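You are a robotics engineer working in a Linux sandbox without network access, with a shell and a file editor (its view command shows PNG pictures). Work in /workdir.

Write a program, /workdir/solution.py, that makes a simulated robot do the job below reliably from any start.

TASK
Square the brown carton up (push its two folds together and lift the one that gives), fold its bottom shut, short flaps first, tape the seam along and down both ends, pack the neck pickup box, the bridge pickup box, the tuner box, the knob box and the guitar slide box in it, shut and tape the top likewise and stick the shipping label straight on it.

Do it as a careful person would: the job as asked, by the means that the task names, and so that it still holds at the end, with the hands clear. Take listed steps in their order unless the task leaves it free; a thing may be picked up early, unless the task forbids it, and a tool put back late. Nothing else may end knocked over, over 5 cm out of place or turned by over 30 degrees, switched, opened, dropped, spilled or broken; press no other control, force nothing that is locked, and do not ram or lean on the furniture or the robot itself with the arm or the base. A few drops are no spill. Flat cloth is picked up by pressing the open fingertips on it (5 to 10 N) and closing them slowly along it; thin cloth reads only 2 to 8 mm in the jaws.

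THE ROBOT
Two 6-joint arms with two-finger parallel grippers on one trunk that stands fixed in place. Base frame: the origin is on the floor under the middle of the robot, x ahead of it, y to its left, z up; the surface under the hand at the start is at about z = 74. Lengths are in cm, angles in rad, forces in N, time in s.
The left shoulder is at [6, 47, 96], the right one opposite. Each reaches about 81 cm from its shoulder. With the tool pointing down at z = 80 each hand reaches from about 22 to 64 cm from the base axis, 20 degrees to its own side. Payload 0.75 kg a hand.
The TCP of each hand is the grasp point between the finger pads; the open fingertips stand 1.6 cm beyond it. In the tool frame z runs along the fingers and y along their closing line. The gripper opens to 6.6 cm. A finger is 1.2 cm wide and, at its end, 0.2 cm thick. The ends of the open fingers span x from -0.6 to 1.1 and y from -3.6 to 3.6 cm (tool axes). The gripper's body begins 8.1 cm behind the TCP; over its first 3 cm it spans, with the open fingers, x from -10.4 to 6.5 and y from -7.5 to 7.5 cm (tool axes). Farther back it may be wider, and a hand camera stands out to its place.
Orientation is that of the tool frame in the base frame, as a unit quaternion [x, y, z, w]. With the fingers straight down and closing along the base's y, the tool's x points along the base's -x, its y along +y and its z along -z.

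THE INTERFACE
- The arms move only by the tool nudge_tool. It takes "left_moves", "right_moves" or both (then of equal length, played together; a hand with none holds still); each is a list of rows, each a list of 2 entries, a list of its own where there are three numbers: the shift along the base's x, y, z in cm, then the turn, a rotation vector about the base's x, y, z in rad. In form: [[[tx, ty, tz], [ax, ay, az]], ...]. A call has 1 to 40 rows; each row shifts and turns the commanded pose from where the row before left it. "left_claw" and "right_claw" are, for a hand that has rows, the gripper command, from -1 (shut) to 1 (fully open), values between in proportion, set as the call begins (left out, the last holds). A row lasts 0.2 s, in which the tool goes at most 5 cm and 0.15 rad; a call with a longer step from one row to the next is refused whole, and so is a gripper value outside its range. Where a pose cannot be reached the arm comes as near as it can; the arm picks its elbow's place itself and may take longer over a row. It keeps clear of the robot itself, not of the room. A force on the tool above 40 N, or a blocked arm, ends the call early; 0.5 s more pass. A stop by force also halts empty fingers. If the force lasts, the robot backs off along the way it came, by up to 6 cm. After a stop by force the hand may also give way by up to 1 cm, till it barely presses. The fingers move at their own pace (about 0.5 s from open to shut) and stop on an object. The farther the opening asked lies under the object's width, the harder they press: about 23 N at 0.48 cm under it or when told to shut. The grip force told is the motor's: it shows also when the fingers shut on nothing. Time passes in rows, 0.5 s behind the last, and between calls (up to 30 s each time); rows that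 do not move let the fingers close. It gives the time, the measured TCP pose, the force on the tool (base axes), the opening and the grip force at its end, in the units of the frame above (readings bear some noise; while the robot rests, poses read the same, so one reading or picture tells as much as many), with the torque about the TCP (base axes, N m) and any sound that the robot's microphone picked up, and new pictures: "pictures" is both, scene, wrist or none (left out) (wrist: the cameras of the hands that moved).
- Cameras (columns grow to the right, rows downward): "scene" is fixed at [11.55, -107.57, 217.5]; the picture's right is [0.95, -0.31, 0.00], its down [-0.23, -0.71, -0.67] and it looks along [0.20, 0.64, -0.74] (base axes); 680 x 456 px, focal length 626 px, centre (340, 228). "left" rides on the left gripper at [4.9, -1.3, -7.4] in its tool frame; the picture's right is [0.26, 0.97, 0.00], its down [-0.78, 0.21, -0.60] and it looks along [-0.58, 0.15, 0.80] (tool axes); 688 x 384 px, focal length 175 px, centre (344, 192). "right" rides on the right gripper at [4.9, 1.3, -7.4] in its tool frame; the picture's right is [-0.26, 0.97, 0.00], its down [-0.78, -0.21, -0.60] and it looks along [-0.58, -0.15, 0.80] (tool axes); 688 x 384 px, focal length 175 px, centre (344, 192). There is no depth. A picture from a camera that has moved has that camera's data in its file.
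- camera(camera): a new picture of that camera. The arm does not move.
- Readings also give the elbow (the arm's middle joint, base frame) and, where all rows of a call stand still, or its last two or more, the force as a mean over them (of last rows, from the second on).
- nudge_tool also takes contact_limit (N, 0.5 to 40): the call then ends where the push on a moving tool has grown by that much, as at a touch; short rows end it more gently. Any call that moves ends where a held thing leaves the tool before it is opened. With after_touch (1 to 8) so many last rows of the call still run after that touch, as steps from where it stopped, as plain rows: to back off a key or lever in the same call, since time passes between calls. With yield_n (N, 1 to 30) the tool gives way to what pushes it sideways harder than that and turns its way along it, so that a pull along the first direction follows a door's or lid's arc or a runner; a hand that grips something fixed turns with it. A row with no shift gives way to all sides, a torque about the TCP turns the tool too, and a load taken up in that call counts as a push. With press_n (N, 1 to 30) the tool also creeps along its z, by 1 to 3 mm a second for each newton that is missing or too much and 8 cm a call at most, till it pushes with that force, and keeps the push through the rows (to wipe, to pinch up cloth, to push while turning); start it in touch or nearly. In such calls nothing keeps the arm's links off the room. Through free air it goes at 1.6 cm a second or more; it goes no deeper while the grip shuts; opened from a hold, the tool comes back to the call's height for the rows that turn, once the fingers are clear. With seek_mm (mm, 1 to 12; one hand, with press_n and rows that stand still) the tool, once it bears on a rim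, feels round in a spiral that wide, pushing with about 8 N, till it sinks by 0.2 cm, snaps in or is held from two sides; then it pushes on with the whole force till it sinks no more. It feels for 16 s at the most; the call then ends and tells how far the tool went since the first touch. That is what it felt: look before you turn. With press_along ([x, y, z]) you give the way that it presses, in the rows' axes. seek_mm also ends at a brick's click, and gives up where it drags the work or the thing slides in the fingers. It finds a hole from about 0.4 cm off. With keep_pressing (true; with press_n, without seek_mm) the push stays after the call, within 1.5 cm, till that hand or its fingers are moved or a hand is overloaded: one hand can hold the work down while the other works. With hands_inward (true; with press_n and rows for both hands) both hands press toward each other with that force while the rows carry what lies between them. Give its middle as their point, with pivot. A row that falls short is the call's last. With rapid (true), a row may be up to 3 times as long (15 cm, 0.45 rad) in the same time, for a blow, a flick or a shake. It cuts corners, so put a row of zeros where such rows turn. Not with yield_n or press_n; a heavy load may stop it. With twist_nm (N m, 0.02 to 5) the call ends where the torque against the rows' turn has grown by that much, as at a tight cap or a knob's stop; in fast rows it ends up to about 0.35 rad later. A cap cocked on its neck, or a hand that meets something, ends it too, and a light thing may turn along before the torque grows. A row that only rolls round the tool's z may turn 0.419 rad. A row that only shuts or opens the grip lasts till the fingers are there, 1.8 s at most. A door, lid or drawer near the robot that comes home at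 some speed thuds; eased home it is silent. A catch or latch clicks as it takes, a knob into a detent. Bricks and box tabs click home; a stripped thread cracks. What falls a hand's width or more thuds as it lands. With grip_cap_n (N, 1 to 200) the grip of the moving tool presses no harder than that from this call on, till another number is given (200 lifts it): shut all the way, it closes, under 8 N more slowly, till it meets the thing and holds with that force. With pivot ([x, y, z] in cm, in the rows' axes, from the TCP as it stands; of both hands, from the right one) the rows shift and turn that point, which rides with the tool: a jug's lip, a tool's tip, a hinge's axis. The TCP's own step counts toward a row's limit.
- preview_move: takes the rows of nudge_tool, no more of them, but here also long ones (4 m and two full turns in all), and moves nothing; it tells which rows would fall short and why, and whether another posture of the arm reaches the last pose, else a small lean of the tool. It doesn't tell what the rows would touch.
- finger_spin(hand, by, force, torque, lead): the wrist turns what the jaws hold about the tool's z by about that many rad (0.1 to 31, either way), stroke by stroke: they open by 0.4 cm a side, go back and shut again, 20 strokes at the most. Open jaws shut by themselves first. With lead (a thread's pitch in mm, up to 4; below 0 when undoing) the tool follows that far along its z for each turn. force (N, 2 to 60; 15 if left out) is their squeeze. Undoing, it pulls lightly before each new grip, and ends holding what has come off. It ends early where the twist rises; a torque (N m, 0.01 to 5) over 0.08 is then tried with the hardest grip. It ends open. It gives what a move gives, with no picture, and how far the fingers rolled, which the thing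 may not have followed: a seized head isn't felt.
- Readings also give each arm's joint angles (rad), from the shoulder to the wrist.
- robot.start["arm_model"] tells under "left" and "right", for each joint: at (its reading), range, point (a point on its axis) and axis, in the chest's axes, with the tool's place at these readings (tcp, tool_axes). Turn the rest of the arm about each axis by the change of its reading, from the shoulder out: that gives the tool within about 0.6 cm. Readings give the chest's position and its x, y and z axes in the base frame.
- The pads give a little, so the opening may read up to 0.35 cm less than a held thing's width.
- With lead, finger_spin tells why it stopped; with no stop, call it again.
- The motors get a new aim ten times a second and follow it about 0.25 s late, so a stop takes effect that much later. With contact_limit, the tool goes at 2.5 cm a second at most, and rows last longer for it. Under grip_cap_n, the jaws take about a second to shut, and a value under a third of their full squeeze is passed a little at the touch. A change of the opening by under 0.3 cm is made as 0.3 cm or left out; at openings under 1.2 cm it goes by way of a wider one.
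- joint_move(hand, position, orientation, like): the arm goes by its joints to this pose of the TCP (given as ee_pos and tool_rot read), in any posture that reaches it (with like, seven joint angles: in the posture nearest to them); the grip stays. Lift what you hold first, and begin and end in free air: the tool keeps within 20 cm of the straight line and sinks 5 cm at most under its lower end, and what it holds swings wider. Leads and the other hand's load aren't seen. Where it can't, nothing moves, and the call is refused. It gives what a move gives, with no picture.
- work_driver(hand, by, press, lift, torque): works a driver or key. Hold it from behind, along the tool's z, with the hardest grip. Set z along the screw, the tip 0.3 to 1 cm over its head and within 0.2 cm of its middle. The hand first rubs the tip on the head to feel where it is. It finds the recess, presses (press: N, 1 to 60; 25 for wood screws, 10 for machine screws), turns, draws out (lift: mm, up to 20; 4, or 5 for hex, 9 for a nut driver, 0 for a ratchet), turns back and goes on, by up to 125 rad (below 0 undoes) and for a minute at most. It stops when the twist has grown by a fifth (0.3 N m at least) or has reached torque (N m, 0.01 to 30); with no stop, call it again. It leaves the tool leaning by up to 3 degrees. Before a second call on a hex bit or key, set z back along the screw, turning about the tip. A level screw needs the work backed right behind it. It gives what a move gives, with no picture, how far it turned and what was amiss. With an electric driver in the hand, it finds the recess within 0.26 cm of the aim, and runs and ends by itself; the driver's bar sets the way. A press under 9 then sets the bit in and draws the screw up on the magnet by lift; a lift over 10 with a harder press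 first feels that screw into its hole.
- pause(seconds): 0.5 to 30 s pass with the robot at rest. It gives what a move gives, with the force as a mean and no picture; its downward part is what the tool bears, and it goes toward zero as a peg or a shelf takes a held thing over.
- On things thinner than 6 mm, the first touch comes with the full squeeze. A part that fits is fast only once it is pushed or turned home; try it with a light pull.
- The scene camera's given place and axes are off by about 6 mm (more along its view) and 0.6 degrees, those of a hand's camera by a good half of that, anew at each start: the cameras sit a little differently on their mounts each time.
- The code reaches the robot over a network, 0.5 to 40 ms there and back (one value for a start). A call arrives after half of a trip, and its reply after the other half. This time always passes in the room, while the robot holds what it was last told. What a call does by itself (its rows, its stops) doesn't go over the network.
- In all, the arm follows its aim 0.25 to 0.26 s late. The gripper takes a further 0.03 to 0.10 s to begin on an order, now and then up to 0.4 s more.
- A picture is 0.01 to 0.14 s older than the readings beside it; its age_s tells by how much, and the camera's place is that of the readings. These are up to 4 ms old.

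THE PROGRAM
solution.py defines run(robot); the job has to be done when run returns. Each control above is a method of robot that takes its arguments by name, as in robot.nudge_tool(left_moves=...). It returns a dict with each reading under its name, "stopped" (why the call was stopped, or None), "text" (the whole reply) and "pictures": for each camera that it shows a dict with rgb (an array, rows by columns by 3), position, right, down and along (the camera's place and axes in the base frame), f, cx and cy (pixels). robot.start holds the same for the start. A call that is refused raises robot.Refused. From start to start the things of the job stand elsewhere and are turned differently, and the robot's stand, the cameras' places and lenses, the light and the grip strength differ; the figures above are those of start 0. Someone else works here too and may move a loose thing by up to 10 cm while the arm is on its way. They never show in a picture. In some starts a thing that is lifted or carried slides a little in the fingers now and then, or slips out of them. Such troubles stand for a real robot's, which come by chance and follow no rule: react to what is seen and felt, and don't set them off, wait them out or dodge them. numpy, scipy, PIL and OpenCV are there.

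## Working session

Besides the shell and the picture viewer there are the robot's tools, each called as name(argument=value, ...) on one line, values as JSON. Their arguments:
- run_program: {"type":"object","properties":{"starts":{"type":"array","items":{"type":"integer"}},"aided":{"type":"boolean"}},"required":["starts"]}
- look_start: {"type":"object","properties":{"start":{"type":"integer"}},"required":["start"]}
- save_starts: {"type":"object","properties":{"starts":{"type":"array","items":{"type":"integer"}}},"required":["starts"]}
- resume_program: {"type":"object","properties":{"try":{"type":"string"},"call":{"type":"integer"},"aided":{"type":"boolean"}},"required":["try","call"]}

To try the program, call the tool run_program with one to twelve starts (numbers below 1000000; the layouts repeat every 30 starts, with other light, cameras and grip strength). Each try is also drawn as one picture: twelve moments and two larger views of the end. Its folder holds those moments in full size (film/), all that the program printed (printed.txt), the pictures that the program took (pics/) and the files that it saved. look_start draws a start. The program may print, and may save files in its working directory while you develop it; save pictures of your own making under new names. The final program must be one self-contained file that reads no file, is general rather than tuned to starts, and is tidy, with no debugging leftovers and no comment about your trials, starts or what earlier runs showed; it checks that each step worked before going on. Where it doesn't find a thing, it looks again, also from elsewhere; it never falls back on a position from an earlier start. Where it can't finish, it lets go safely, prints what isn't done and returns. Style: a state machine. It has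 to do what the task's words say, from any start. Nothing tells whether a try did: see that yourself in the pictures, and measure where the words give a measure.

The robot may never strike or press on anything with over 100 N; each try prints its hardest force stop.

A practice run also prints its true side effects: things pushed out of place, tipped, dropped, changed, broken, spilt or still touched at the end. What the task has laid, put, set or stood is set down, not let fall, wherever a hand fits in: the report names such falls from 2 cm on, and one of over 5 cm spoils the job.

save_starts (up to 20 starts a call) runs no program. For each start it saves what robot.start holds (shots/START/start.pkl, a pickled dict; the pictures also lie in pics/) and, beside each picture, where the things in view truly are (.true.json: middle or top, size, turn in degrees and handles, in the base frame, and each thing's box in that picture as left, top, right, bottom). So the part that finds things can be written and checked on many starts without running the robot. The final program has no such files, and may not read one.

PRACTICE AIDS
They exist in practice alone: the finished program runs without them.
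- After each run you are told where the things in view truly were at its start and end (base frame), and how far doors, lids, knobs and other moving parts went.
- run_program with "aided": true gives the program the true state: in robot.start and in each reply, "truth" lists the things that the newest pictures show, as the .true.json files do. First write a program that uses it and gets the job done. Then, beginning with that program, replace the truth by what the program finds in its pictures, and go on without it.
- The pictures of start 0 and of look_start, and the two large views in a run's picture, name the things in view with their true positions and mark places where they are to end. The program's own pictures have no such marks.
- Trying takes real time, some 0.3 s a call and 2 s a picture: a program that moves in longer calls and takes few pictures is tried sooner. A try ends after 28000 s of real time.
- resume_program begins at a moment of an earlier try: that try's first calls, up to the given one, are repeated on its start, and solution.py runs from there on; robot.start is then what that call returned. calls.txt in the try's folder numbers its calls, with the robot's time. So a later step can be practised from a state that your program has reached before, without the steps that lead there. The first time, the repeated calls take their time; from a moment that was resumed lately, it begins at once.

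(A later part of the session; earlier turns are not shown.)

```bash
cd /workdir; cat new/pack.py new/dev.py; cat f.sh t.sh v.sh pv.py
```

```text
# ---------------------------------------------------------------- packing and labelling

FLOOR = -4.5
LABEL_X = -3.6


def nip(y, z, lean, twist):
    """The left hand with its fingers closing upright, pointing along +y, `lean` degrees down and `twist` degrees aside."""
    return place((0, y, z), tool(90, 90 - lean, 90) @ Ry(twist))


class Packing(Taping):
    def pack(self, item):
        self.pick(item)
        if self.grasp.R[2, 2] > -np.cos(np.radians(28)):
            self.set_down(item, self.free_spot(item, 22))
            self.pick(item)
        hand, (under, down, end), width, height = item.hand, item.berth, self.span(item), item.size[2]

        def at(y, lean, up):
            return self.carton.frame @ Pose((1, y, FLOOR + under + height - .1 + up), Rx(-SIDE[hand] * lean) @ tool(0, PITCH))
        above = at(SIDE[hand] * 3.5, 4, 15.5 - under)
        self.travel(93.5, **{hand: above}, holding=True)
        self.see_carton('scene', hand)
        for down, end in (down, end), np.negative((down, end)):
            self.reach(**{hand: [at(*down, 8 - under), at(*down, 4.5 - under / 2)]}, holding=True)
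            self.move(**{hand: [at(*down, 1), at(*end, 1)]}, step=.6, free=False, holding=True)
            self.press(hand, 5, rows=6)
            if self.arm[hand].width < width - 1.5:
                raise Slipped('the %s has left the fingers' % item.name)
            if self.carton.frame.local(self.arm[hand].pose.p)[2] < DEEP / 2 - .8:
                break
            self.move(**{hand: at(*end, 8 - under)}, holding=True)
        else:
            raise Failed('the %s does not go down into the carton' % item.name)
        self.grip(**{hand: width + .8})
        self.load = item.pose = None
        self.move(**{hand: [at(*end, 2.5), at(end[0] * .6, end[1], 8 - under), above]}, step=1.5)

    def plan_nip(self):
        """The least twist of the hand at the label that keeps the arm clear of the carton, the robot's stand and the wall."""
        def cost(twist):
            poses = [self.label.pose @ nip(*step, twist) for step in ((-4.1, 0, 12), (-9, .5, 12), (-13, 7, 12))]
            room = clearance(np.vstack([pose(HAND_POINTS) for pose in poses]), [(self.carton.frame, (WIDE, LONG, DEEP + .5)), STAND])
            return abs(twist) / 10 + 3 * max(0, 2.5 - room) + 30 * max(0, .15 - min(map(self.left.margin, poses)))
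        return min(range(-35, 36, 5), key=cost)

    def peel_label(self):
        """Draws the label off its feeder; gives the twist of the hand on it and the length that stands out of the fingers."""
        def hover(pose):
            self.swing('left', pose @ nip(-9, 6, 25, self.plan_nip()), -1, left_claw=claw(3))
            self.reach(left=pose @ nip(-8, .5, 12, self.plan_nip()))
        self.find(self.label, 'right')
        label, twist = self.close_on(self.label, hover, 'left'), self.plan_nip()
        self.move(left=label @ nip(-7, 0, 12, twist), step=.8)
        for edge in vec(4.15, 4.7, 5.1) + abs(twist) / 120:
            self.reach(left=label @ nip(-edge, 0, 12, twist), step=.8)
            self.grip(left=0, wait=6)
            if self.left.width < .25:
                break
            self.grip(left=3, wait=6)
        else:
            raise Failed('the fingers catch the feeder along with the label')
        for y, z, step in (1.4, .5, .4), (4.9, 2, .6), (8.9, 7, 1):
            self.move(left=label @ nip(-edge - y, z, 12, twist), step=step, free=False)
        return twist, 5.7 + edge

    def stick_label(self, twist, length):
        """Lays the label on the near long flap, free end first, and rubs it down."""
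        box = self.see_carton('scene', 'right')
        hold = lambda y, z, turn=0: box @ Pose((LABEL_X, 0, 0), Rz(180)) @ nip(-y, z, 22, turn)
        arc = lambda angle: hold(length * np.cos(np.radians(angle)) - 5.7, 5.2 + length * np.sin(np.radians(angle)), twist)
        dab = lambda x, y, z=5.4: box @ place((LABEL_X + x, y, z), tool(75, 40))
        self.move(left=self.left.goal + UP * 4)
        self.swing('left', arc(38) + UP * 3, -1)
        self.reach(left=arc(38) + UP)
        box = self.see_carton('scene', 'left')
        self.reach(left=arc(38) + UP)
        self.move(left=[arc(a) for a in (30, 18, 10, 4)], step=.6)
        self.travel(92, right=dab(0, -3, 7), right_claw=-1)
        self.press('right', 8, keep=True)
        self.move(left=arc(4) + UP * .5, left_claw=claw(1.2), wait=5)
        self.move(left=arc(4) + UP * .6 + box.R[:, 1] * 4, step=.6)
        self.move(left=[hold(13.5, 7), hold(13.5, 3.3), hold(11.1, 3.3)], step=1, free=False)
        self.rub('right', dab(0, 5), 6, step=.5)
        for x in (-2.4, 2.4):
            self.move(right=[self.right.goal + UP * 1.2, dab(x, -4.8, 6.4)])
            self.press('right', 6, rows=6)
            self.rub('right', dab(x, 5), 6, step=.7)
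        self.move(right=[dab(0, 4, 8), dab(0, -10, 14)], left=[hold(14, 4), hold(15, 16)])

    def see_label(self):
        """The label's (x, y, yaw) on the carton, or None where it does not show there."""
        box = self.see_carton()
        body = self.carton.shape(self.carton.figures())
        shape = lambda f: np.vstack([body, posed(STICKER, box @ Pose((f[0], f[1], 5.5), Rz(f[2])))])
        fit = self.best_fit(shape, [vec(LABEL_X, 0, 0)], (1.5, 1.5, 8), self.views)
        if fit:
            spots = box(grid((-3, -5, 5.4), (3, 5, 5.4), (7, 11, 1)) @ Rz(fit.figures[2]).T + (*fit.figures[:2], 0))
            white = np.concatenate([likeness(view.at(spots), WHITE) > 0 for view in self.views])
            return fit.figures if white.sum() > .4 * len(white) else None

# ======== dev harness: logs only
import builtins,pickle,traceback,time,base64,zlib,sys
DEVLINE=sys._getframe().f_lineno
MOCK=globals().get('MOCK',False); STOP=globals().get('STOP','done'); RESUME=globals().get('RESUME')
np.set_printoptions(precision=1,suppress=True,linewidth=200,legacy='1.25')
_LOG=open('log.txt','w'); _TR=open('trace.txt','w'); REC=[]; LESSONS=[]; STATES={}; TRUTH={}; FRESH={}
def log(*a): builtins.print(*a,file=_LOG); _LOG.flush(); trace(*a)
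def trace(*a): builtins.print(*a,file=_TR); _TR.flush()
def print(*a): builtins.print(*a); log('!!!',*a)
def caller(n=2):
    fs=[f for f in traceback.extract_stack() if 'solution' in f.filename and f.lineno<DEVLINE and f.name not in SKIP]
    return '>'.join(f'{f.name}:{f.lineno}' for f in fs[-n:])
SKIP={'work','run','nudge','move','reach','travel','swing','sweep','grip','press','rub','feel','clamp','look','<lambda>','best_fit','learn','pick_out','spot','see_carton','see_tube','<listcomp>'}
PARTS={'front bottom flap':((0,-5.05,-8.15),(-1,0,0)),'front top flap':((0,5.05,-8.15),(1,0,0)),'back bottom flap':((0,-5.05,8.15),(1,0,0)),'back top flap':((0,5.05,8.15),(-1,0,0)),
 'right bottom flap':((11.15,-4.7,0),(0,0,-1)),'right top flap':((11.15,4.7,0),(0,0,1)),'left bottom flap':((-11.15,-4.7,0),(0,0,1)),'left top flap':((-11.15,4.7,0),(0,0,-1)),
 'right wall':((11.15,0,0),(0,-1,0)),'left wall':((-11.15,0,0),(0,-1,0)),'back wall':((0,0,8.15),(0,-1,0))}
def true_box(T):
    wl=[T['brown carton '+n]['now'] if n!='back wall' else 180-T['brown carton '+n]['now'] for n in ('right wall','left wall','back wall') if 'brown carton '+n in T]
    if not wl: return None
    th=wl[0]; s,c=np.sin(np.radians(th)),np.cos(np.radians(th)); M=np.array([[1,0,c],[0,1,0],[0,0,s]]); A=[];B=[];a=[];bb=[]
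    for n,(p,ax) in PARTS.items():
        t=T.get('brown carton '+n)
        if t: A.append(M@p+(0,0,.15*c*(1 if n.split()[0] in('left','back') else -1)));B.append(t['centre' if 'wall' in n else 'pivot']);a.append(M@ax);bb.append(t['axis'])
    if len(A)<3: return None
    A,B,a,bb=(np.array(x,float) for x in (A,B,a,bb))
    R=Rotation.align_vectors(np.vstack([B-B.mean(0),bb*8]),np.vstack([A-A.mean(0),a*8]))[0].as_matrix(); K=Pose(B.mean(0)-R@A.mean(0),R)
    v=R[:,1]; end='top' if v[2]>0 else 'bottom'; names=('left','right','back','front') if end=='top' else ('left','right','front','back')
    fl=' '.join('%.0f'%T[k]['now'] if (k:='brown carton %s %s flap'%(n,end)) in T else '?' for n in names)
    tilt=np.degrees(np.arccos(min(1,np.abs(R[2]).max())))
    return K,th,'%s y%.1f t%.0f w%.0f [%s]'%(K.p,wrap(heading(R[:,0])+90,180),tilt,th,fl)
class Spy:
    def __init__(s,robot): s.r=robot; s.start=robot.start; s.Refused=robot.Refused; s.n=0; s.pic=2; s.job=None; s.note(robot.start)
    def note(s,o):
        for t in o.get('truth') or []: TRUTH[t['name']]=FRESH[t['name']]=t
    def __getattr__(s,name):
        def call(**k):
            s.n+=1
            if name!='camera': FRESH.clear()
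            o=getattr(s.r,name)(**k); s.note(o)
            if not MOCK: REC.append((name,{a:b for a,b in o.items() if a not in('pictures','arm_model')},{c:{a:b for a,b in p.items() if a!='rgb'} for c,p in (o.get('pictures') or {}).items()} if name=='camera' else None,caller()))
            if name=='camera': s.pic+=1; return o
            extra=[l for l in o.get('text','').split('\n') if l and not l.startswith(('left_','right_','time_s','chest','left joints','right joints','truth','stopped','picture','stops so'))]
            if o.get('stopped'): log('STOP',s.n,caller(),o['stopped'][:110])
            if extra: log('  TXT',s.n,caller(1),str(extra)[:200])
            b=s.job
            if b:
                b.take(o); F=b.carton.frame if b.carton else Pose(); hs=[h for h in HANDS if h+'_moves' in k or k.get('hand')==h]; tb=true_box(FRESH)
                trace(s.n,'%.0f'%o['time_s'],caller(),'P%d'%k['press_n'] if 'press_n' in k else '',*['%s%s>%s F%s w%.1f'%(h[0],F.local(b.arm[h].pose(TIP)),b.arm[h].goal(TIP)-b.arm[h].pose(TIP),b.arm[h].force.round().astype(int),b.arm[h].width) for h in hs],tb[2] if tb else '')
            return o
        return call
_bf=Eyes.best_fit
def best_fit(b,shape,guesses,spread,views,bar=.3):
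    t0=time.process_time(); fits=[Fit(shape,g,spread,views,b.errors,bar) for g in guesses]; own=getattr(shape,'__self__',None)
    _F=globals()['Fit']; it=iter(fits); globals()['Fit']=lambda *a,**k:next(it)
    try: fit=_bf(b,shape,guesses,spread,views,bar)
    finally: globals()['Fit']=_F
    f=fit or max(fits,key=lambda f:f.merit,default=None); head='%s #%d p%d %s'%(caller(1),b.robot.n,b.robot.pic,''.join(v.camera[0] for v in views))
    if not f: log('see',head,'no guess'); return fit
    x=f.figures; tb=true_box(FRESH); head+=' %sq%.2f/%d m%.0f z%.0f'%('' if fit else 'REJECT ',f.quality,f.count,f.merit,f.z@f.z)
    if isinstance(own,Thing) and own is not b.flat:
        t=FRESH.get('red tape gun' if own is b.gun else own.name)
        log('see',head,own.name[:6],x[:3],*([x[3:]] if getattr(own,'tumbled',0) else []),'d%s %.0f t%.0f z%.1f'%(x[:2]-t['centre'][:2],wrap(x[2]-t['yaw'],180),t['tilt'],t['centre'][2]-TABLE-own.height) if t else '')
    elif len(x)==3:
        t=FRESH.get('shipping label'); F=b.carton.frame; log('see',head,'label',x,*([F.local(t['centre']),wrap(t['yaw']-F.yaw,180)] if t else []))
    elif len(x)<5:
        P=tb and tb[0](-8.15*np.cos(np.radians(tb[1])),0,-8.15*np.sin(np.radians(tb[1])))
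        log('see',head,'tube',x,'d%s %.1f true w%.0f z%.1f'%(x[:2]-P[:2],wrap(x[2]-heading(tb[0].R[:,0])),tb[1],P[2]-TABLE) if tb else '')
    else:
        c=x[-13:]; log('see',head,*(['gun',x[:6]] if len(x)>13 else []),'box',c[:3],'w%.0f'%c[4],c[5:9].round().astype(int),*(['d%s %.1f'%(c[:2]-tb[0].p[:2],wrap(c[2]-heading(tb[0].R[:,0])-90,180)),'| true',tb[2][tb[2].index(' t')+1:],'z%.1f'%(tb[0].p[2]-c[3])] if tb else []))
    if globals().get('ONFIT'): ONFIT(b,f,head)
    return fit
Eyes.best_fit=best_fit
_learn=Errors.learn
class Site:
    def __init__(s,site,unrest): s.site,s.unrest=site,unrest
def learn(e,views,H,g): LESSONS.append(([(v.site,v.unrest) for v in views],H,g)); _learn(e,views,H,g)
Errors.learn=learn
def plain(x): return {k:((v.p,v.R) if isinstance(v,Pose) else v) for k,v in x.items()}
def snapshot(b):
    P=lambda p:p and (p.p,p.R)
    return dict(state=b.state,lessons=len(LESSONS),tints=dict(b.tints),poses=[P(t.pose) for t in [b.flat,b.gun,b.label]+b.items],home=P(b.gun_home),wall=b.left.wall,
      carton=b.carton and (P(b.carton.frame),b.carton.upper.copy(),b.carton.lower.copy()),arms={h:(a.aim,a.sent,a.side) for h,a in b.arm.items()},call=b.robot.n)
def restore(b,S,L):
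    P=lambda p:p and Pose(*p)
    for sites,H,g in L: b.errors.learn([Site(*x) for x in sites],H,g)
    b.state,b.tints,b.gun_home=S['state'],S['tints'],P(S['home']); b.robot.n=S['call']; b.left.wall=S.get('wall',62); b.flat.angle=90. if S['state']=='stand_carton' else 2.
    for t,p in zip([b.flat,b.gun,b.label]+b.items,S['poses']): t.pose=P(p)
    if S['carton']: b.carton=Carton(P(S['carton'][0]),*S['carton'][1:])
    for h,x in S['arms'].items(): b.arm[h].aim,b.arm[h].sent,b.arm[h].side=x
_tc=Job.tape_cover
def tape_cover(b):
    r=[1] if MOCK else _tc(b); log('tape cover',b.robot.n,np.array(r)*100); return r
Job.tape_cover=tape_cover
_sw=Job.see_wall
def see_wall(b): _sw(b); log('wall',b.left.wall)
Job.see_wall=see_wall
class Halt(BaseException): pass
def staged(name):
    inner=getattr(Job,name)
    def state(b):
        if b.state!=name: return inner(b)
        STATES[b.robot.n]=snapshot(b); log('=====',name,'call',b.robot.n,'t',b.reply['time_s'],'cpu %.0f'%time.process_time())
        if name==STOP: raise Halt
        try: return inner(b)
        except Failed as e:
            if not MOCK and not globals().get('REPLAY'):
                for c in CAMERAS: b.robot.camera(camera=c)
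                tb=true_box(FRESH); log('   at failure p%d'%b.robot.pic,tb and tb[2],[f'{f.name}:{f.lineno}' for f in traceback.extract_tb(e.__traceback__)][1:])
            elif globals().get('REPLAY'):
                for c in CAMERAS: b.robot.camera(camera=c)
            if sum(b.failures.values())>=globals().get('GIVEUP',4): log('!!! giving up:',e); raise Halt
            raise
    setattr(Job,name,state)
for _n in Job.STATES[:-1]: staged(_n)
def run(robot):
    spy=Spy(robot); b=Job(spy); spy.job=b
    if RESUME: restore(b,*pickle.loads(zlib.decompress(base64.b64decode(RESUME))))
    if globals().get('SETUP'): SETUP(b)
    try: b.work()
    except Halt: pass
    except Exception: log('CRASH',traceback.format_exc()); builtins.print('CRASH',traceback.format_exc()[-400:])
    finally:
        log('END',b.state,b.reply['time_s'],'cpu %.0f'%time.process_time(),dict(b.failures)); builtins.print('END',b.state,dict(b.failures))
        if not MOCK and not globals().get('REPLAY'): pickle.dump(dict(rec=REC,lessons=LESSONS,states=STATES,start={k:v for k,v in robot.start.items()},resume=RESUME),open('data.pkl','wb'))
#!/bin/bash
# f.sh RUN: failures of a batch
for d in /workdir/runs/$1_start*; do echo "== ${d##*start}: $(grep -a '^END' $d/log.txt | cut -c5-) $(grep -a 'tape cover' $d/log.txt | sed 's/tape cover [0-9]*//; s/\.//g; s/  */ /g' | tr -d '\n') $(grep -ao "heard: [a-z, ]*" $d/log.txt | sed 's/heard: //; s/rip/r/g; s/snap/S/g; s/, //g' | tr -d '\n' | sed 's/rrrrr*/R/g')"
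grep -a -A1 'at failure\|CRASH' $d/log.txt | grep -v '^--' | sed "s/.*\] \['/  ['/; s/'//g; s/, move:[0-9]*//; s/, nudge:[0-9]*//; s/(the readings.*//; s/; the commanded.*//; s/the force on the tool passed its limit/FORCE/; s/stopped in //; s/!!! [a-z_ ]*://" | tr '\n' ' ' | sed 's/  */ /g; s/ \[/\n  [/g' | grep -v '^$' | cut -c1-200; echo; done | grep -v '^$'
#!/bin/bash
# t.sh RUN START [before] [which]: trace lines before the n-th failure
f=/workdir/runs/$1_start$2/trace.txt; n=$(grep -an 'at failure' $f | sed -n "${4:-1}p" | cut -d: -f1)
sed -n "$((n-${3:-6})),${n}p" $f | grep -av 'stops so' | sed 's/  */ /g; s/\[ /[/g; s/ \]/]/g; s/\.\([] ]\)/\1/g; s/^see //; s/; the commanded.*//; s/(the readings.*//; s/\[.[a-z_]*:[0-9]*., .*//' | cut -c1-${5:-190}
#!/bin/bash
# v.sh RUN START [from-regex] [n] [file]
cat /workdir/runs/$1_start$2/${5:-log}.txt | grep -v 'stops so' | sed -n "/${3:-=====}/,\$p" | head -${4:-60} | sed 's/  */ /g; s/\[ /[/g; s/ \]/]/g; s/\.\([] ]\)/\1/g; s/^see //; s/caller:1759 //; s/>caller:1759//' | cut -c1-200
"""pv.py RUN START call[,call..] [cols scale]: montage of the pictures taken by these camera calls"""
import sys,pickle,glob,os
from mont import mont
def files(run,start):
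    d='/workdir/runs/%s_start%s/'%(run,start); D=pickle.load(open(d+'data.pkl','rb')); F=sorted(glob.glob(d+'pics/*.png'),key=lambda f:int(os.path.basename(f).split('_')[0]))
    base=0
    if D.get('resume'):
        import zlib,base64; base=pickle.loads(zlib.decompress(base64.b64decode(D['resume'])))[0]['call']
    C=[(i+base,list(r[2])[0]) for i,r in enumerate(D['rec'],1) if r[0]=='camera']; F=F[len(F)-len(C):]
    assert all(c in f for (i,c),f in zip(C,F)),'order'
    return {i:f for (i,c),f in zip(C,F)}
if __name__=='__main__':
    out=[]
    for spec in sys.argv[1].split('/'):
        run,start,calls=spec.split(':'); M=files(run,start)
        for c in calls.split(','):
            a,b=(c.split('-')*2)[:2] if '-' in c else (c,c)
            out+=[M[i] for i in range(int(a),int(b)+1) if i in M]
    mont(out,'/workdir/pics/v.png',int(sys.argv[2]) if len(sys.argv)>2 else 3,float(sys.argv[3]) if len(sys.argv)>3 else .62,tuple(map(int,sys.argv[4].split(','))) if len(sys.argv)>4 else None)
```

```bash
cd /workdir; cat new/see.py
```

```text
# ---------------------------------------------------------------- seeing

CAMERAS = HANDS + ('scene',)
NONE, CARD, ORANGE, YELLOW, RED, BLUE, GREEN, BLACK, WHITE = range(9)
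# Per colour: the hue and its tolerance (degrees in the plane of log R/G and log B/G), and the least saturation.
TINTS = np.array([(0, 1, 9), (-58, 20, .19), (-62, 22, .3), (-80, 16, .3), (-6, 26, .28), (139, 35, .17),
                  (-148, 35, .19), (0, 1, 9), (0, 1, 9)], np.float32)


def likeness(shade, colour):
    """From -1 to 1: how much the log colours look like `colour`; 0 where the dark robot may hide it."""
    r, b, light = shade[..., 0] - shade[..., 1], shade[..., 2] - shade[..., 1], shade.mean(-1)
    hue, width, least = np.moveaxis(TINTS[colour], -1, 0)
    saturation, off = np.hypot(r, b), np.abs(wrap(np.degrees(np.arctan2(b, r)) - hue))
    grey = np.clip((.26 - saturation) / .1, 0, 1) * np.clip((r + .16) / .07, 0, 1)
    dark = np.clip((-.62 - light) / .25, 0, 1) * grey
    like = np.clip(np.minimum((saturation / least - 1) * 3, (1 - off / width) * 4), -1, 1)
    like = np.where(like < 0, like * (1 - dark), like)
    like = np.where(colour == BLACK, 2 * np.clip((-.25 - light) / .35, 0, 1) * grey - 1, like)
    return np.where(colour == WHITE, 2 * np.clip((light + .5) / .3, 0, 1) * grey - 1, like)


class View:
    """A picture in log colours, with its camera's frame; `error` is how far that frame lies from the told one."""

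    def __init__(self, picture, camera, arms):
        self.camera, self.arm, self.error = camera, arms.get(camera), np.zeros(6)
        self.told = Pose(picture['position'], np.array([picture[k] for k in ('right', 'down', 'along')]).T)
        self.f, self.centre = picture['f'], vec(picture['cx'], picture['cy']) - .5
        self.shade = np.log(cv2.GaussianBlur(picture['rgb'].astype(np.float32), (0, 0), .6) + 8)
        self.open = np.ones(self.shade.shape[:2], np.float32)
        self.pivot, self.posture = vec(45, 0, TABLE), np.zeros(6)
        if self.arm:
            hand = self.arm.nominal(self.arm.q)
            self.pivot, self.posture = hand(TIP), self.arm.q
            for finger in self.arm.fingers():
                self.hide(hand(finger))

    def frame(self, error=None):
        return amended(self.told, self.error if error is None else error, self.pivot)

    def project(self, points, error=None):
        x = self.frame(error).local(points)
        return self.centre + self.f * x[..., :2] / np.maximum(x[..., 2:], .3)

    def hide(self, corners):
        """Leaves out of account what lies in line with a convex piece."""
        corners = corners[self.frame().local(corners)[:, 2] > 0]
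        if len(corners) > 2:
            cv2.fillConvexPoly(self.open, cv2.convexHull(self.project(corners).clip(-5e3, 5e3).astype(np.int32)), 0)

    def rays(self, pixels):
        return np.concatenate([(pixels - self.centre) / self.f, np.ones_like(pixels[..., :1])], -1) @ self.frame().R.T

    def sample(self, image, pixels):
        return cv2.remap(image, (pixels if pixels.ndim == 3 else pixels[None]).astype(np.float32), None, cv2.INTER_LINEAR)

    def at(self, points):
        """The log colours seen at those of the points that are in the picture."""
        pixels = self.project(points)
        return self.sample(self.shade, pixels)[0][self.sample(self.open, pixels)[0] > .99]

    def shades(self, points):
        """The log colours seen at a grid of points; NaN where they are hidden."""
        pixels = self.project(points)
        return np.where(self.sample(self.open, pixels)[..., None] > .99, self.sample(self.shade, pixels), np.nan)

    def table_tint(self):
        shades = self.at(grid((33, -40, TABLE), (66, 58, TABLE), (30, 60, 1)))
        light = shades.mean(1)
        white = np.median(shades[light >= np.percentile(light, 65)], 0)
        return white - white.mean()

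    def balance(self, tint):
        """Makes the table's white zero."""
        self.shade -= tint + np.percentile(self.shade[::6, ::6].mean(2), 93)


# A shape is an array of flat faces. A face is four rows: its middle, two half axes, and (colour, roundness, 0).

def face(middle, a, b, colour, round_=0):
    return np.array([[middle, a, b, (colour, round_, 0)]], float)


def block(middle, size, colour):
    half = np.diag(size) / 2
    return np.vstack([face(middle + s * half[i], half[i - 1], half[i - 2], colour) for i in range(3) for s in (-1, 1)])


def drum(x, y, radius, low, high, colour, sides=16):
    """An upright cylinder."""
    out = [vec(np.cos(a), np.sin(a), 0) * radius for a in np.arange(sides) * 2 * np.pi / sides]
    wall = [face(vec(x, y, (low + high) / 2) + (a + b) / 2, (a - b) / 2, UP * (high - low) / 2, colour)
            for a, b in zip(out, out[1:] + out[:1])]
    return np.vstack(wall + [face((x, y, z), (radius, 0, 0), (0, radius, 0), colour, 1) for z in (low, high)])


def posed(faces, pose):
    faces = faces.copy()
    faces[:, :3] = faces[:, :3] @ pose.R.T
    faces[:, 0] += pose.p
    return faces


def first_hits(faces, eye, rays, size=1.):
    """Per ray: the depth and the index of the first face that it meets (inf and -1 where there is none)."""
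    duals = np.linalg.inv(np.stack([faces[:, 1], faces[:, 2], np.cross(faces[:, 1], faces[:, 2])], -1))
    start, way = np.einsum('fij,fj->if', duals, eye - faces[:, 0]), (duals @ rays.T).T.transpose(1, 0, 2)
    depth = -start[2] / np.where(np.abs(way[2]) < 1e-9, 1e-9, way[2])
    a, b = np.abs(start[0] + depth * way[0]), np.abs(start[1] + depth * way[1])
    depth = np.where((np.where(faces[:, 3, 1] > 0, np.hypot(a, b), np.maximum(a, b)) < size) & (depth > 0), depth, np.inf)
    return depth.min(1), np.where(np.isfinite(depth.min(1)), depth.argmin(1), -1)


class Outline:
    """Points on those edges of a shape that show in a view, each with its normal and the colours beside it."""

    def __init__(self, faces, view):
        eye, spots = view.frame(), []
        spacing = np.clip(np.linalg.norm(faces[:, 0] - eye.p, axis=1).min() * 4 / view.f, .3, 1.2)
        for i, (_, a, b, (_, round_, _)) in enumerate(faces):
            n, m = (int(2 * np.linalg.norm(v) / spacing) + 1 for v in (a, b))
            if round_:
                t = np.arange(3 * n) * 2 * np.pi / (3 * n)
                spots.append(np.c_[t * 0 + i, np.cos(t), np.sin(t), -np.sin(t), np.cos(t)])
                continue
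            for side in (-1, 1):
                s, t = (np.arange(n) + .5) * 2 / n - 1, (np.arange(m) + .5) * 2 / m - 1
                spots += [np.outer(s, (0, 1, 0, 0, 0)) + (i, 0, side, 1, 0), np.outer(t, (0, 0, 1, 0, 0)) + (i, side, 0, 0, 1)]
        self.spots = np.vstack(spots)
        points = self.points(faces)
        pixels, depth = view.project(points), eye.local(points)[:, 2]
        keep = np.flatnonzero((depth > 2.5) & (np.abs(pixels - view.centre) < view.centre + 25).all(1))
        keep = keep[first_hits(faces, eye.p, view.rays(pixels[keep]), .99)[0] > depth[keep] - .35]
        self.spots, points, pixels, depth = self.spots[keep], points[keep], pixels[keep], depth[keep]
        owner = faces[self.spots[:, 0].astype(int)]
        run = view.project(points + .01 * (owner[:, 1] * self.spots[:, 3:4] + owner[:, 2] * self.spots[:, 4:5])) - pixels
        normals = run[:, ::-1] * (1, -1) / (np.linalg.norm(run, axis=1, keepdims=True) + 1e-9)
        beside = np.maximum(1.5, .22 * view.f / depth)[:, None] * normals
        (near, one), (far, other) = (first_hits(faces, eye.p, view.rays(pixels + s * beside)) for s in (-1, 1))
        facing = np.cross(faces[:, 1], faces[:, 2])
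        facing /= np.linalg.norm(facing, axis=1, keepdims=True)
        colours = np.where(np.c_[one, other] < 0, NONE, faces[np.c_[one, other], 3, 0]).astype(int)
        step = np.abs(np.minimum(near, 1e4) - np.minimum(far, 1e4)) > 2
        shows = (one != other) & ((colours[:, 0] != colours[:, 1]) | step | (np.abs((facing[one] * facing[other]).sum(1)) < .87))
        keep = np.flatnonzero(shows)
        keep = keep[np.unique(np.c_[pixels // 4, np.abs(normals[:, 0]) > .7][keep], axis=0, return_index=True)[1]]
        self.spots, self.pixels, self.normals, self.colours = self.spots[keep], pixels[keep], normals[keep], colours[keep]
        self.noise = np.hypot(.6, .1 * view.f / depth[keep])
        edges = np.c_[self.spots[:, 0], np.round(self.spots[:, 3:]), np.trunc(self.spots[:, 1:3])]
        _, edge, points_on = np.unique(edges, axis=0, return_inverse=True, return_counts=True)
        self.share = np.minimum(.5, 3 / points_on[edge.ravel()])

    def points(self, faces):
        owner = faces[self.spots[:, 0].astype(int)]
        return owner[:, 0] + owner[:, 1] * self.spots[:, 1:2] + owner[:, 2] * self.spots[:, 2:3]

    def evidence(self, view, reach):
        """Per point and per pixel of shift along its normal: how well the picture shows that edge, and if it can."""
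        if not len(self.pixels):
            return np.zeros((2, 0, 2 * reach + 1), np.float32)
        line = self.pixels[:, None] + self.normals[:, None] * np.arange(-reach - 5, reach + 6)[:, None]
        aside = self.normals[:, None, ::-1] * (1.5, -1.5)
        shade = sum(view.sample(view.shade, line + s * aside) for s in (-1, 0, 1)) / 3
        slope = np.linalg.norm(shade[:, 6:-4] - shade[:, 4:-6], axis=2)
        edge = slope ** 2 / (slope ** 2 + .01) * (slope / (maximum_filter1d(slope, 7, 1) + 1e-6)) ** 2
        sides = []
        for colour in self.colours.T:
            like = uniform_filter1d(likeness(shade, colour[:, None]), 3, 1) * (colour[:, None] != NONE)
            sides.append((like[:, 2:-8], like[:, 8:-2]))
        (a, b), (c, d) = sides
        contrast = (a - b + d - c) / 2 / (self.colours != NONE).sum(1, keepdims=True)
        score = np.where(self.colours[:, :1] == self.colours[:, 1:], .7 * edge * np.maximum(0, np.minimum(a, b)),
                         np.maximum(contrast, -.2) * (.4 + .6 * edge))
        clear = minimum_filter1d(view.sample(view.open, line), 7, 1)[:, 5:-5] > .99
        return np.array([np.where(clear, score, .15), clear], np.float32)


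def support(faces, views, reach=1):
    """The summed evidence for a shape where it is, and the number of its edge points in sight."""
    found = [Outline(faces, view).evidence(view, reach) for view in views]
    return sum((e[0] * e[1]).max(1).sum() for e in found), sum(e[1, :, reach].sum() for e in found)


class Fit:
    """The most likely figures of `shape(figures)` near a guess, fitted along with the errors of the views.

    Edge points add to its merit where their evidence is above the `bar`.
    """

    def __init__(self, shape, guess, spread, views, errors, bar):
        self.shape, self.views, self.n = shape, views, len(guess)
        mean, self.slack = errors.predict(views)
        self.free = np.flatnonzero(spread)
        self.prior, self.spread = np.r_[guess, mean], np.asarray(spread, float)[self.free]
        self.scale = block_diag(np.diag(self.spread), np.linalg.cholesky(self.slack))
        self.z, self.rng = np.zeros(len(self.scale)), np.random.default_rng(0)
        self.information, self.pull = np.zeros((len(self.z),) * 2), np.zeros(len(self.z))
        for width in 1, .35, .15, 0, 0:
            slopes = self.linearise()
            if len(slopes) < 5:
                break
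            if width:
                self.search(slopes @ self.scale, width)
            else:
                self.refine(slopes)
        self.apply()
        evidence, self.count = support(shape(self.figures), views)
        self.quality = evidence / (self.count + 8)
        self.merit = .4 * (evidence - bar * self.count) - self.z @ self.z / 2

    def apply(self):
        x = self.prior.copy()
        x[np.r_[self.free, self.n:len(x)].astype(int)] += self.scale @ self.z
        self.figures = x[:self.n]
        for view, error in zip(self.views, x[self.n:].reshape(-1, 6)):
            view.error = error

    def linearise(self):
        """Per edge point and unknown: the pixels by which the point moves along its normal."""
        self.apply()
        faces = self.shape(self.figures)
        others = [self.shape(self.figures + .01 * (np.arange(self.n) == k)) for k in self.free]
        self.outlines, by_figures, by_errors = [Outline(faces, view) for view in self.views], [], []
        for view, outline in zip(self.views, self.outlines):
            points = outline.points(faces)
            moved = [view.project(outline.points(other)) for other in others]
            moved += [view.project(points, view.error + .01 * e) for e in np.eye(6)]
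            slopes = ((np.array(moved) - outline.pixels) * outline.normals).sum(2).T / .01
            by_figures.append(slopes[:, :-6])
            by_errors.append(slopes[:, -6:])
        return np.hstack([np.vstack(by_figures), block_diag(*by_errors)])

    def evidence(self, reach):
        return np.hstack([outline.evidence(view, reach) for view, outline in zip(self.views, self.outlines)])

    def search(self, slopes, width):
        """Draws ever closer samples round the best ones, in the directions that show most."""
        strength, ways = np.linalg.eigh(slopes.T @ slopes)
        ways = ways[:, -max(1, min(14, (strength * width ** 2 > 40).sum())):]
        slopes, n = (slopes @ ways).astype(np.float32), ways.shape[1]
        at, mean, scatter = self.z @ ways, np.zeros(n), np.eye(n) * width ** 2
        reach = int(np.clip(2.5 * width * np.percentile(np.linalg.norm(slopes, axis=1), 80), 5, 70))
        table = np.pad(self.evidence(reach)[0], ((0, 0), (1, 1)))
        starts = np.arange(len(table)) * table.shape[1]
        for _ in range(5 + n // 2):
            blur = np.median(np.sqrt(((slopes @ scatter) * slopes).sum(1))) / 3
            soft = gaussian_filter1d(maximum_filter1d(table, 1 + 2 * int(blur / 2), 1), max(blur / 2, .5), 1).ravel()
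            tries = self.rng.multivariate_normal(mean, scatter, 150 + 40 * n, method='cholesky')
            shifts = np.clip(tries.astype(np.float32) @ slopes.T + reach + 1.5, 0, 2 * reach + 2)
            merit = .4 * soft[starts + shifts.astype(int)].sum(1) - ((at + tries) ** 2).sum(1) / 2
            best = tries[np.argsort(-merit)[:len(tries) // 9]]
            scatter = .3 * scatter + .7 * (best - mean).T @ (best - mean) / len(best) + 1e-8 * np.eye(n)
            mean = best.mean(0)
        self.z = self.z + ways @ mean

    def refine(self, slopes):
        """A step of least squares towards the nearest edges in the pictures."""
        score, clear = self.evidence(5)
        rows, k = np.arange(len(score)), (score * (1 - np.linspace(-1, 1, 11) ** 2 / 2))[:, 1:-1].argmax(1) + 1
        a, peak, b = (score[rows, k + i] for i in (-1, 0, 1))
        shift = k - 5 + np.clip((a - b) / 2 / np.minimum(a - 2 * peak + b, -1e-3), -.5, .5)
        noise = np.concatenate([outline.noise for outline in self.outlines])
        share = np.concatenate([outline.share for outline in self.outlines])
        trust, scaled, step = np.clip((peak - .3) / .4, 0, 1) * clear[rows, k] * share / noise ** 2, slopes @ self.scale, 0 * self.z
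        for _ in range(3):
            weight = trust / (1 + ((shift - scaled @ step) / (1.5 * noise)) ** 2)
            step = np.linalg.solve(scaled.T * weight @ scaled + np.eye(len(step)), scaled.T * weight @ shift - self.z)
        self.information, self.pull = slopes.T * weight @ slopes, slopes.T * weight @ (shift + scaled @ self.z)
        self.z = self.z + step

    def lesson(self):
        """What the fit tells of the views' errors alone: the information and its pull from their prior."""
        n = len(self.free)
        own = self.information[:n, :n] + np.diag(self.spread ** -2)
        carry = self.information[n:, :n] @ np.linalg.inv(own)
        return self.information[n:, n:] - carry @ self.information[:n, n:], self.pull[n:] - carry @ self.pull[:n]


class Errors:
    """What the sightings have shown of the errors of arms and cameras: a Gaussian process over the postures."""
    JOINTS, DRIFT = vec(.75, .3, .3, 1.8, 1.1, 1.9), vec(.4, .35, .3, .6, .6, .6)
    MOUNT = {'scene': vec(.45, .45, .8, .45, .45, .45), 'left': vec(.2, .2, .3, .3, .3, .3), 'right': vec(.2, .2, .3, .3, .3, .3)}
    NOISE = vec(.08, .08, .08, .15, .15, .15)

    def __init__(self, arms):
        self.arms, self.weights, self.known = arms, np.zeros(0), np.zeros((0, 0))
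        self.sites = np.zeros(0, int), np.zeros((0, 6)), np.zeros((0, 36))

    def site(self, view):
        """The view's camera and posture, and how its error follows from the fixed errors of joints and mount."""
        k, R, lever = CAMERAS.index(view.camera), view.told.R, view.pivot - view.told.p
        basis = np.zeros((6, 3, 12))
        basis[:, k, 6:] = np.block([[R, np.cross(np.radians(R.T), lever).T], [0 * R, R]]) * self.MOUNT[view.camera]
        if view.arm:
            basis[:, k, :6] = view.arm.jacobian(view.posture) * self.JOINTS
        return np.array([k]), view.posture[None], basis.reshape(6, 36)

    def kernel(self, a, b):
        alike = (a[0][:, None] == b[0]) * (b[0] < 2) * kinship(a[1], b[1])
        return a[2] @ b[2].T + np.kron(alike, np.diag(self.DRIFT ** 2))

    def predict(self, views):
        """The mean and the covariance of the views' errors."""
        sites = [np.concatenate(part) for part in zip(*[view.site for view in views])]
        link = self.kernel(self.sites, sites)
        noise = np.concatenate([self.NOISE * view.unrest for view in views])
        return link.T @ self.weights, self.kernel(sites, sites) - link.T @ self.known @ link + np.diag(noise ** 2)

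    def learn(self, views, information, pull):
        sites = [np.concatenate(part) for part in zip(*[view.site for view in views])]
        n, damping = len(pull), np.linalg.inv(np.eye(len(pull)) + information @ self.predict(views)[1])
        gain = np.vstack([-self.known @ self.kernel(self.sites, sites), np.eye(n)])
        self.weights = np.pad(self.weights, (0, n)) + gain @ damping @ pull
        self.known = np.pad(self.known, (0, n)) + gain @ (damping @ information) @ gain.T
        self.sites = cameras, postures, basis = [np.concatenate(part) for part in zip(self.sites, sites)]
        for k, arm in enumerate(self.arms.values()):
            arm.offsets = np.radians(self.JOINTS * (basis.T @ self.weights)[12 * k:12 * k + 6])
            arm.postures, arm.drifts = postures[cameras == k], self.weights.reshape(-1, 6)[cameras == k] * self.DRIFT ** 2


def likely_places(views, colour, patches, height, area, yaws, count=3):
    """The best few (x, y, yaw) for a level pattern, found by laying it over a map of the area in each view.

    The pattern is made of rectangles (x, y, length, width, weight), the later ones over the earlier.
    """
    cell, patches = .5, np.array(patches, float)
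    cells = np.stack(np.meshgrid(*[np.arange(lo - 8, hi + 8, cell) for lo, hi in zip(*area)], [height], indexing='ij'), -1)[:, :, 0]
    n = int(np.hypot(*(np.abs(patches[:, :2]) + patches[:, 2:4] / 2).max(0)) / cell) + 1
    offsets, stencils = np.stack(np.mgrid[-n:n + 1, -n:n + 1], -1) * cell, []
    for yaw in yaws:
        within = (np.abs((offsets @ Rz(yaw)[:2, :2])[:, :, None] - patches[:, :2]) < patches[:, 2:4] / 2).all(3)
        owner = (within * np.arange(1, len(patches) + 1)).max(2)
        stencils.append(sum(weight * (owner == i + 1) / (owner == i + 1).sum() for i, weight in enumerate(patches[:, 4])))
    scores, sight = 0, .3
    for view in views:
        pixels = view.project(cells)
        seen = view.sample(view.open, pixels) * (view.frame().local(cells)[..., 2] > 1)
        like = (seen * (likeness(view.sample(view.shade, pixels), colour) + 1) / 2).astype(np.float32)
        like = cv2.morphologyEx(like, cv2.MORPH_CLOSE, np.ones((3, 3))) if colour == BLACK else np.maximum(0, 2 * like - 1)
        like += (1 - seen) * cv2.blur(like, (n, n)) / (cv2.blur(seen, (n, n)) + .05)
        scores += np.array([cv2.dilate(cv2.filter2D(like, -1, stencil), np.ones((3, 3))) for stencil in stencils])
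        sight += cv2.blur(seen, (n, n))
    best, turns, places = cv2.blur(scores.max(0) / sight, (3, 3)), scores.argmax(0), []
    best *= ((cells[..., :2] > area[0]) & (cells[..., :2] < area[1])).all(2)
    while len(places) < count and best.max() > .15:
        at = np.unravel_index(best.argmax(), best.shape)
        places.append(np.r_[cells[at][:2], yaws[turns[at]]])
        best[np.linalg.norm(cells - cells[at], axis=2) < 4] = -1
    return places


def ringed(length, width, x=0., y=0.):
    """The pattern of a rectangle that stands out from what is round it."""
    return [(x, y, length + 5, width + 5, -1), (x, y, length + 1, width + 1, 0), (x, y, length, width, 1)]


def carton_faces(angle, upper, lower):
    """The carton in its level frame: walls at `angle`, and both ends' flaps (left, right, near, far) so far folded."""
    s, c = np.sin(np.radians(angle)), np.cos(np.radians(angle))
    short, long = vec(s, -c, 0), vec(0, 1, 0)
    walls = [(long * 11.15 + (.15 * c, 0, 0), short, vec(c, s, 0)), (-long * 11.15 - (.15 * c, 0, 0), short, -vec(c, s, 0)),
             (-short * 8.15 - (.15 * c, 0, 0), long, vec(-1, 0, 0)), (short * 8.15 + (.15 * c, 0, 0), long, vec(1, 0, 0))]
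    faces = []
    for i, (middle, along, out) in enumerate(walls):
        wall, flap, hinge = (8.27, 7.8, 4.75) if i < 2 else (11.27, 11.1, 5.1)
        faces.append((middle + out * .12, along * wall, UP * hinge, (CARD, 0, 0)))
        for end, fold in ((UP, np.radians(upper[i])), (-UP, np.radians(lower[i]))):
            run, rise = end * np.cos(fold) - out * np.sin(fold), out * np.cos(fold) + end * np.sin(fold)
            faces.append((middle + end * (hinge - .05) + rise * .12 + run * 4, along * flap, run * 4, (CARD, 0, 0)))
    return np.array(faces, float)
```

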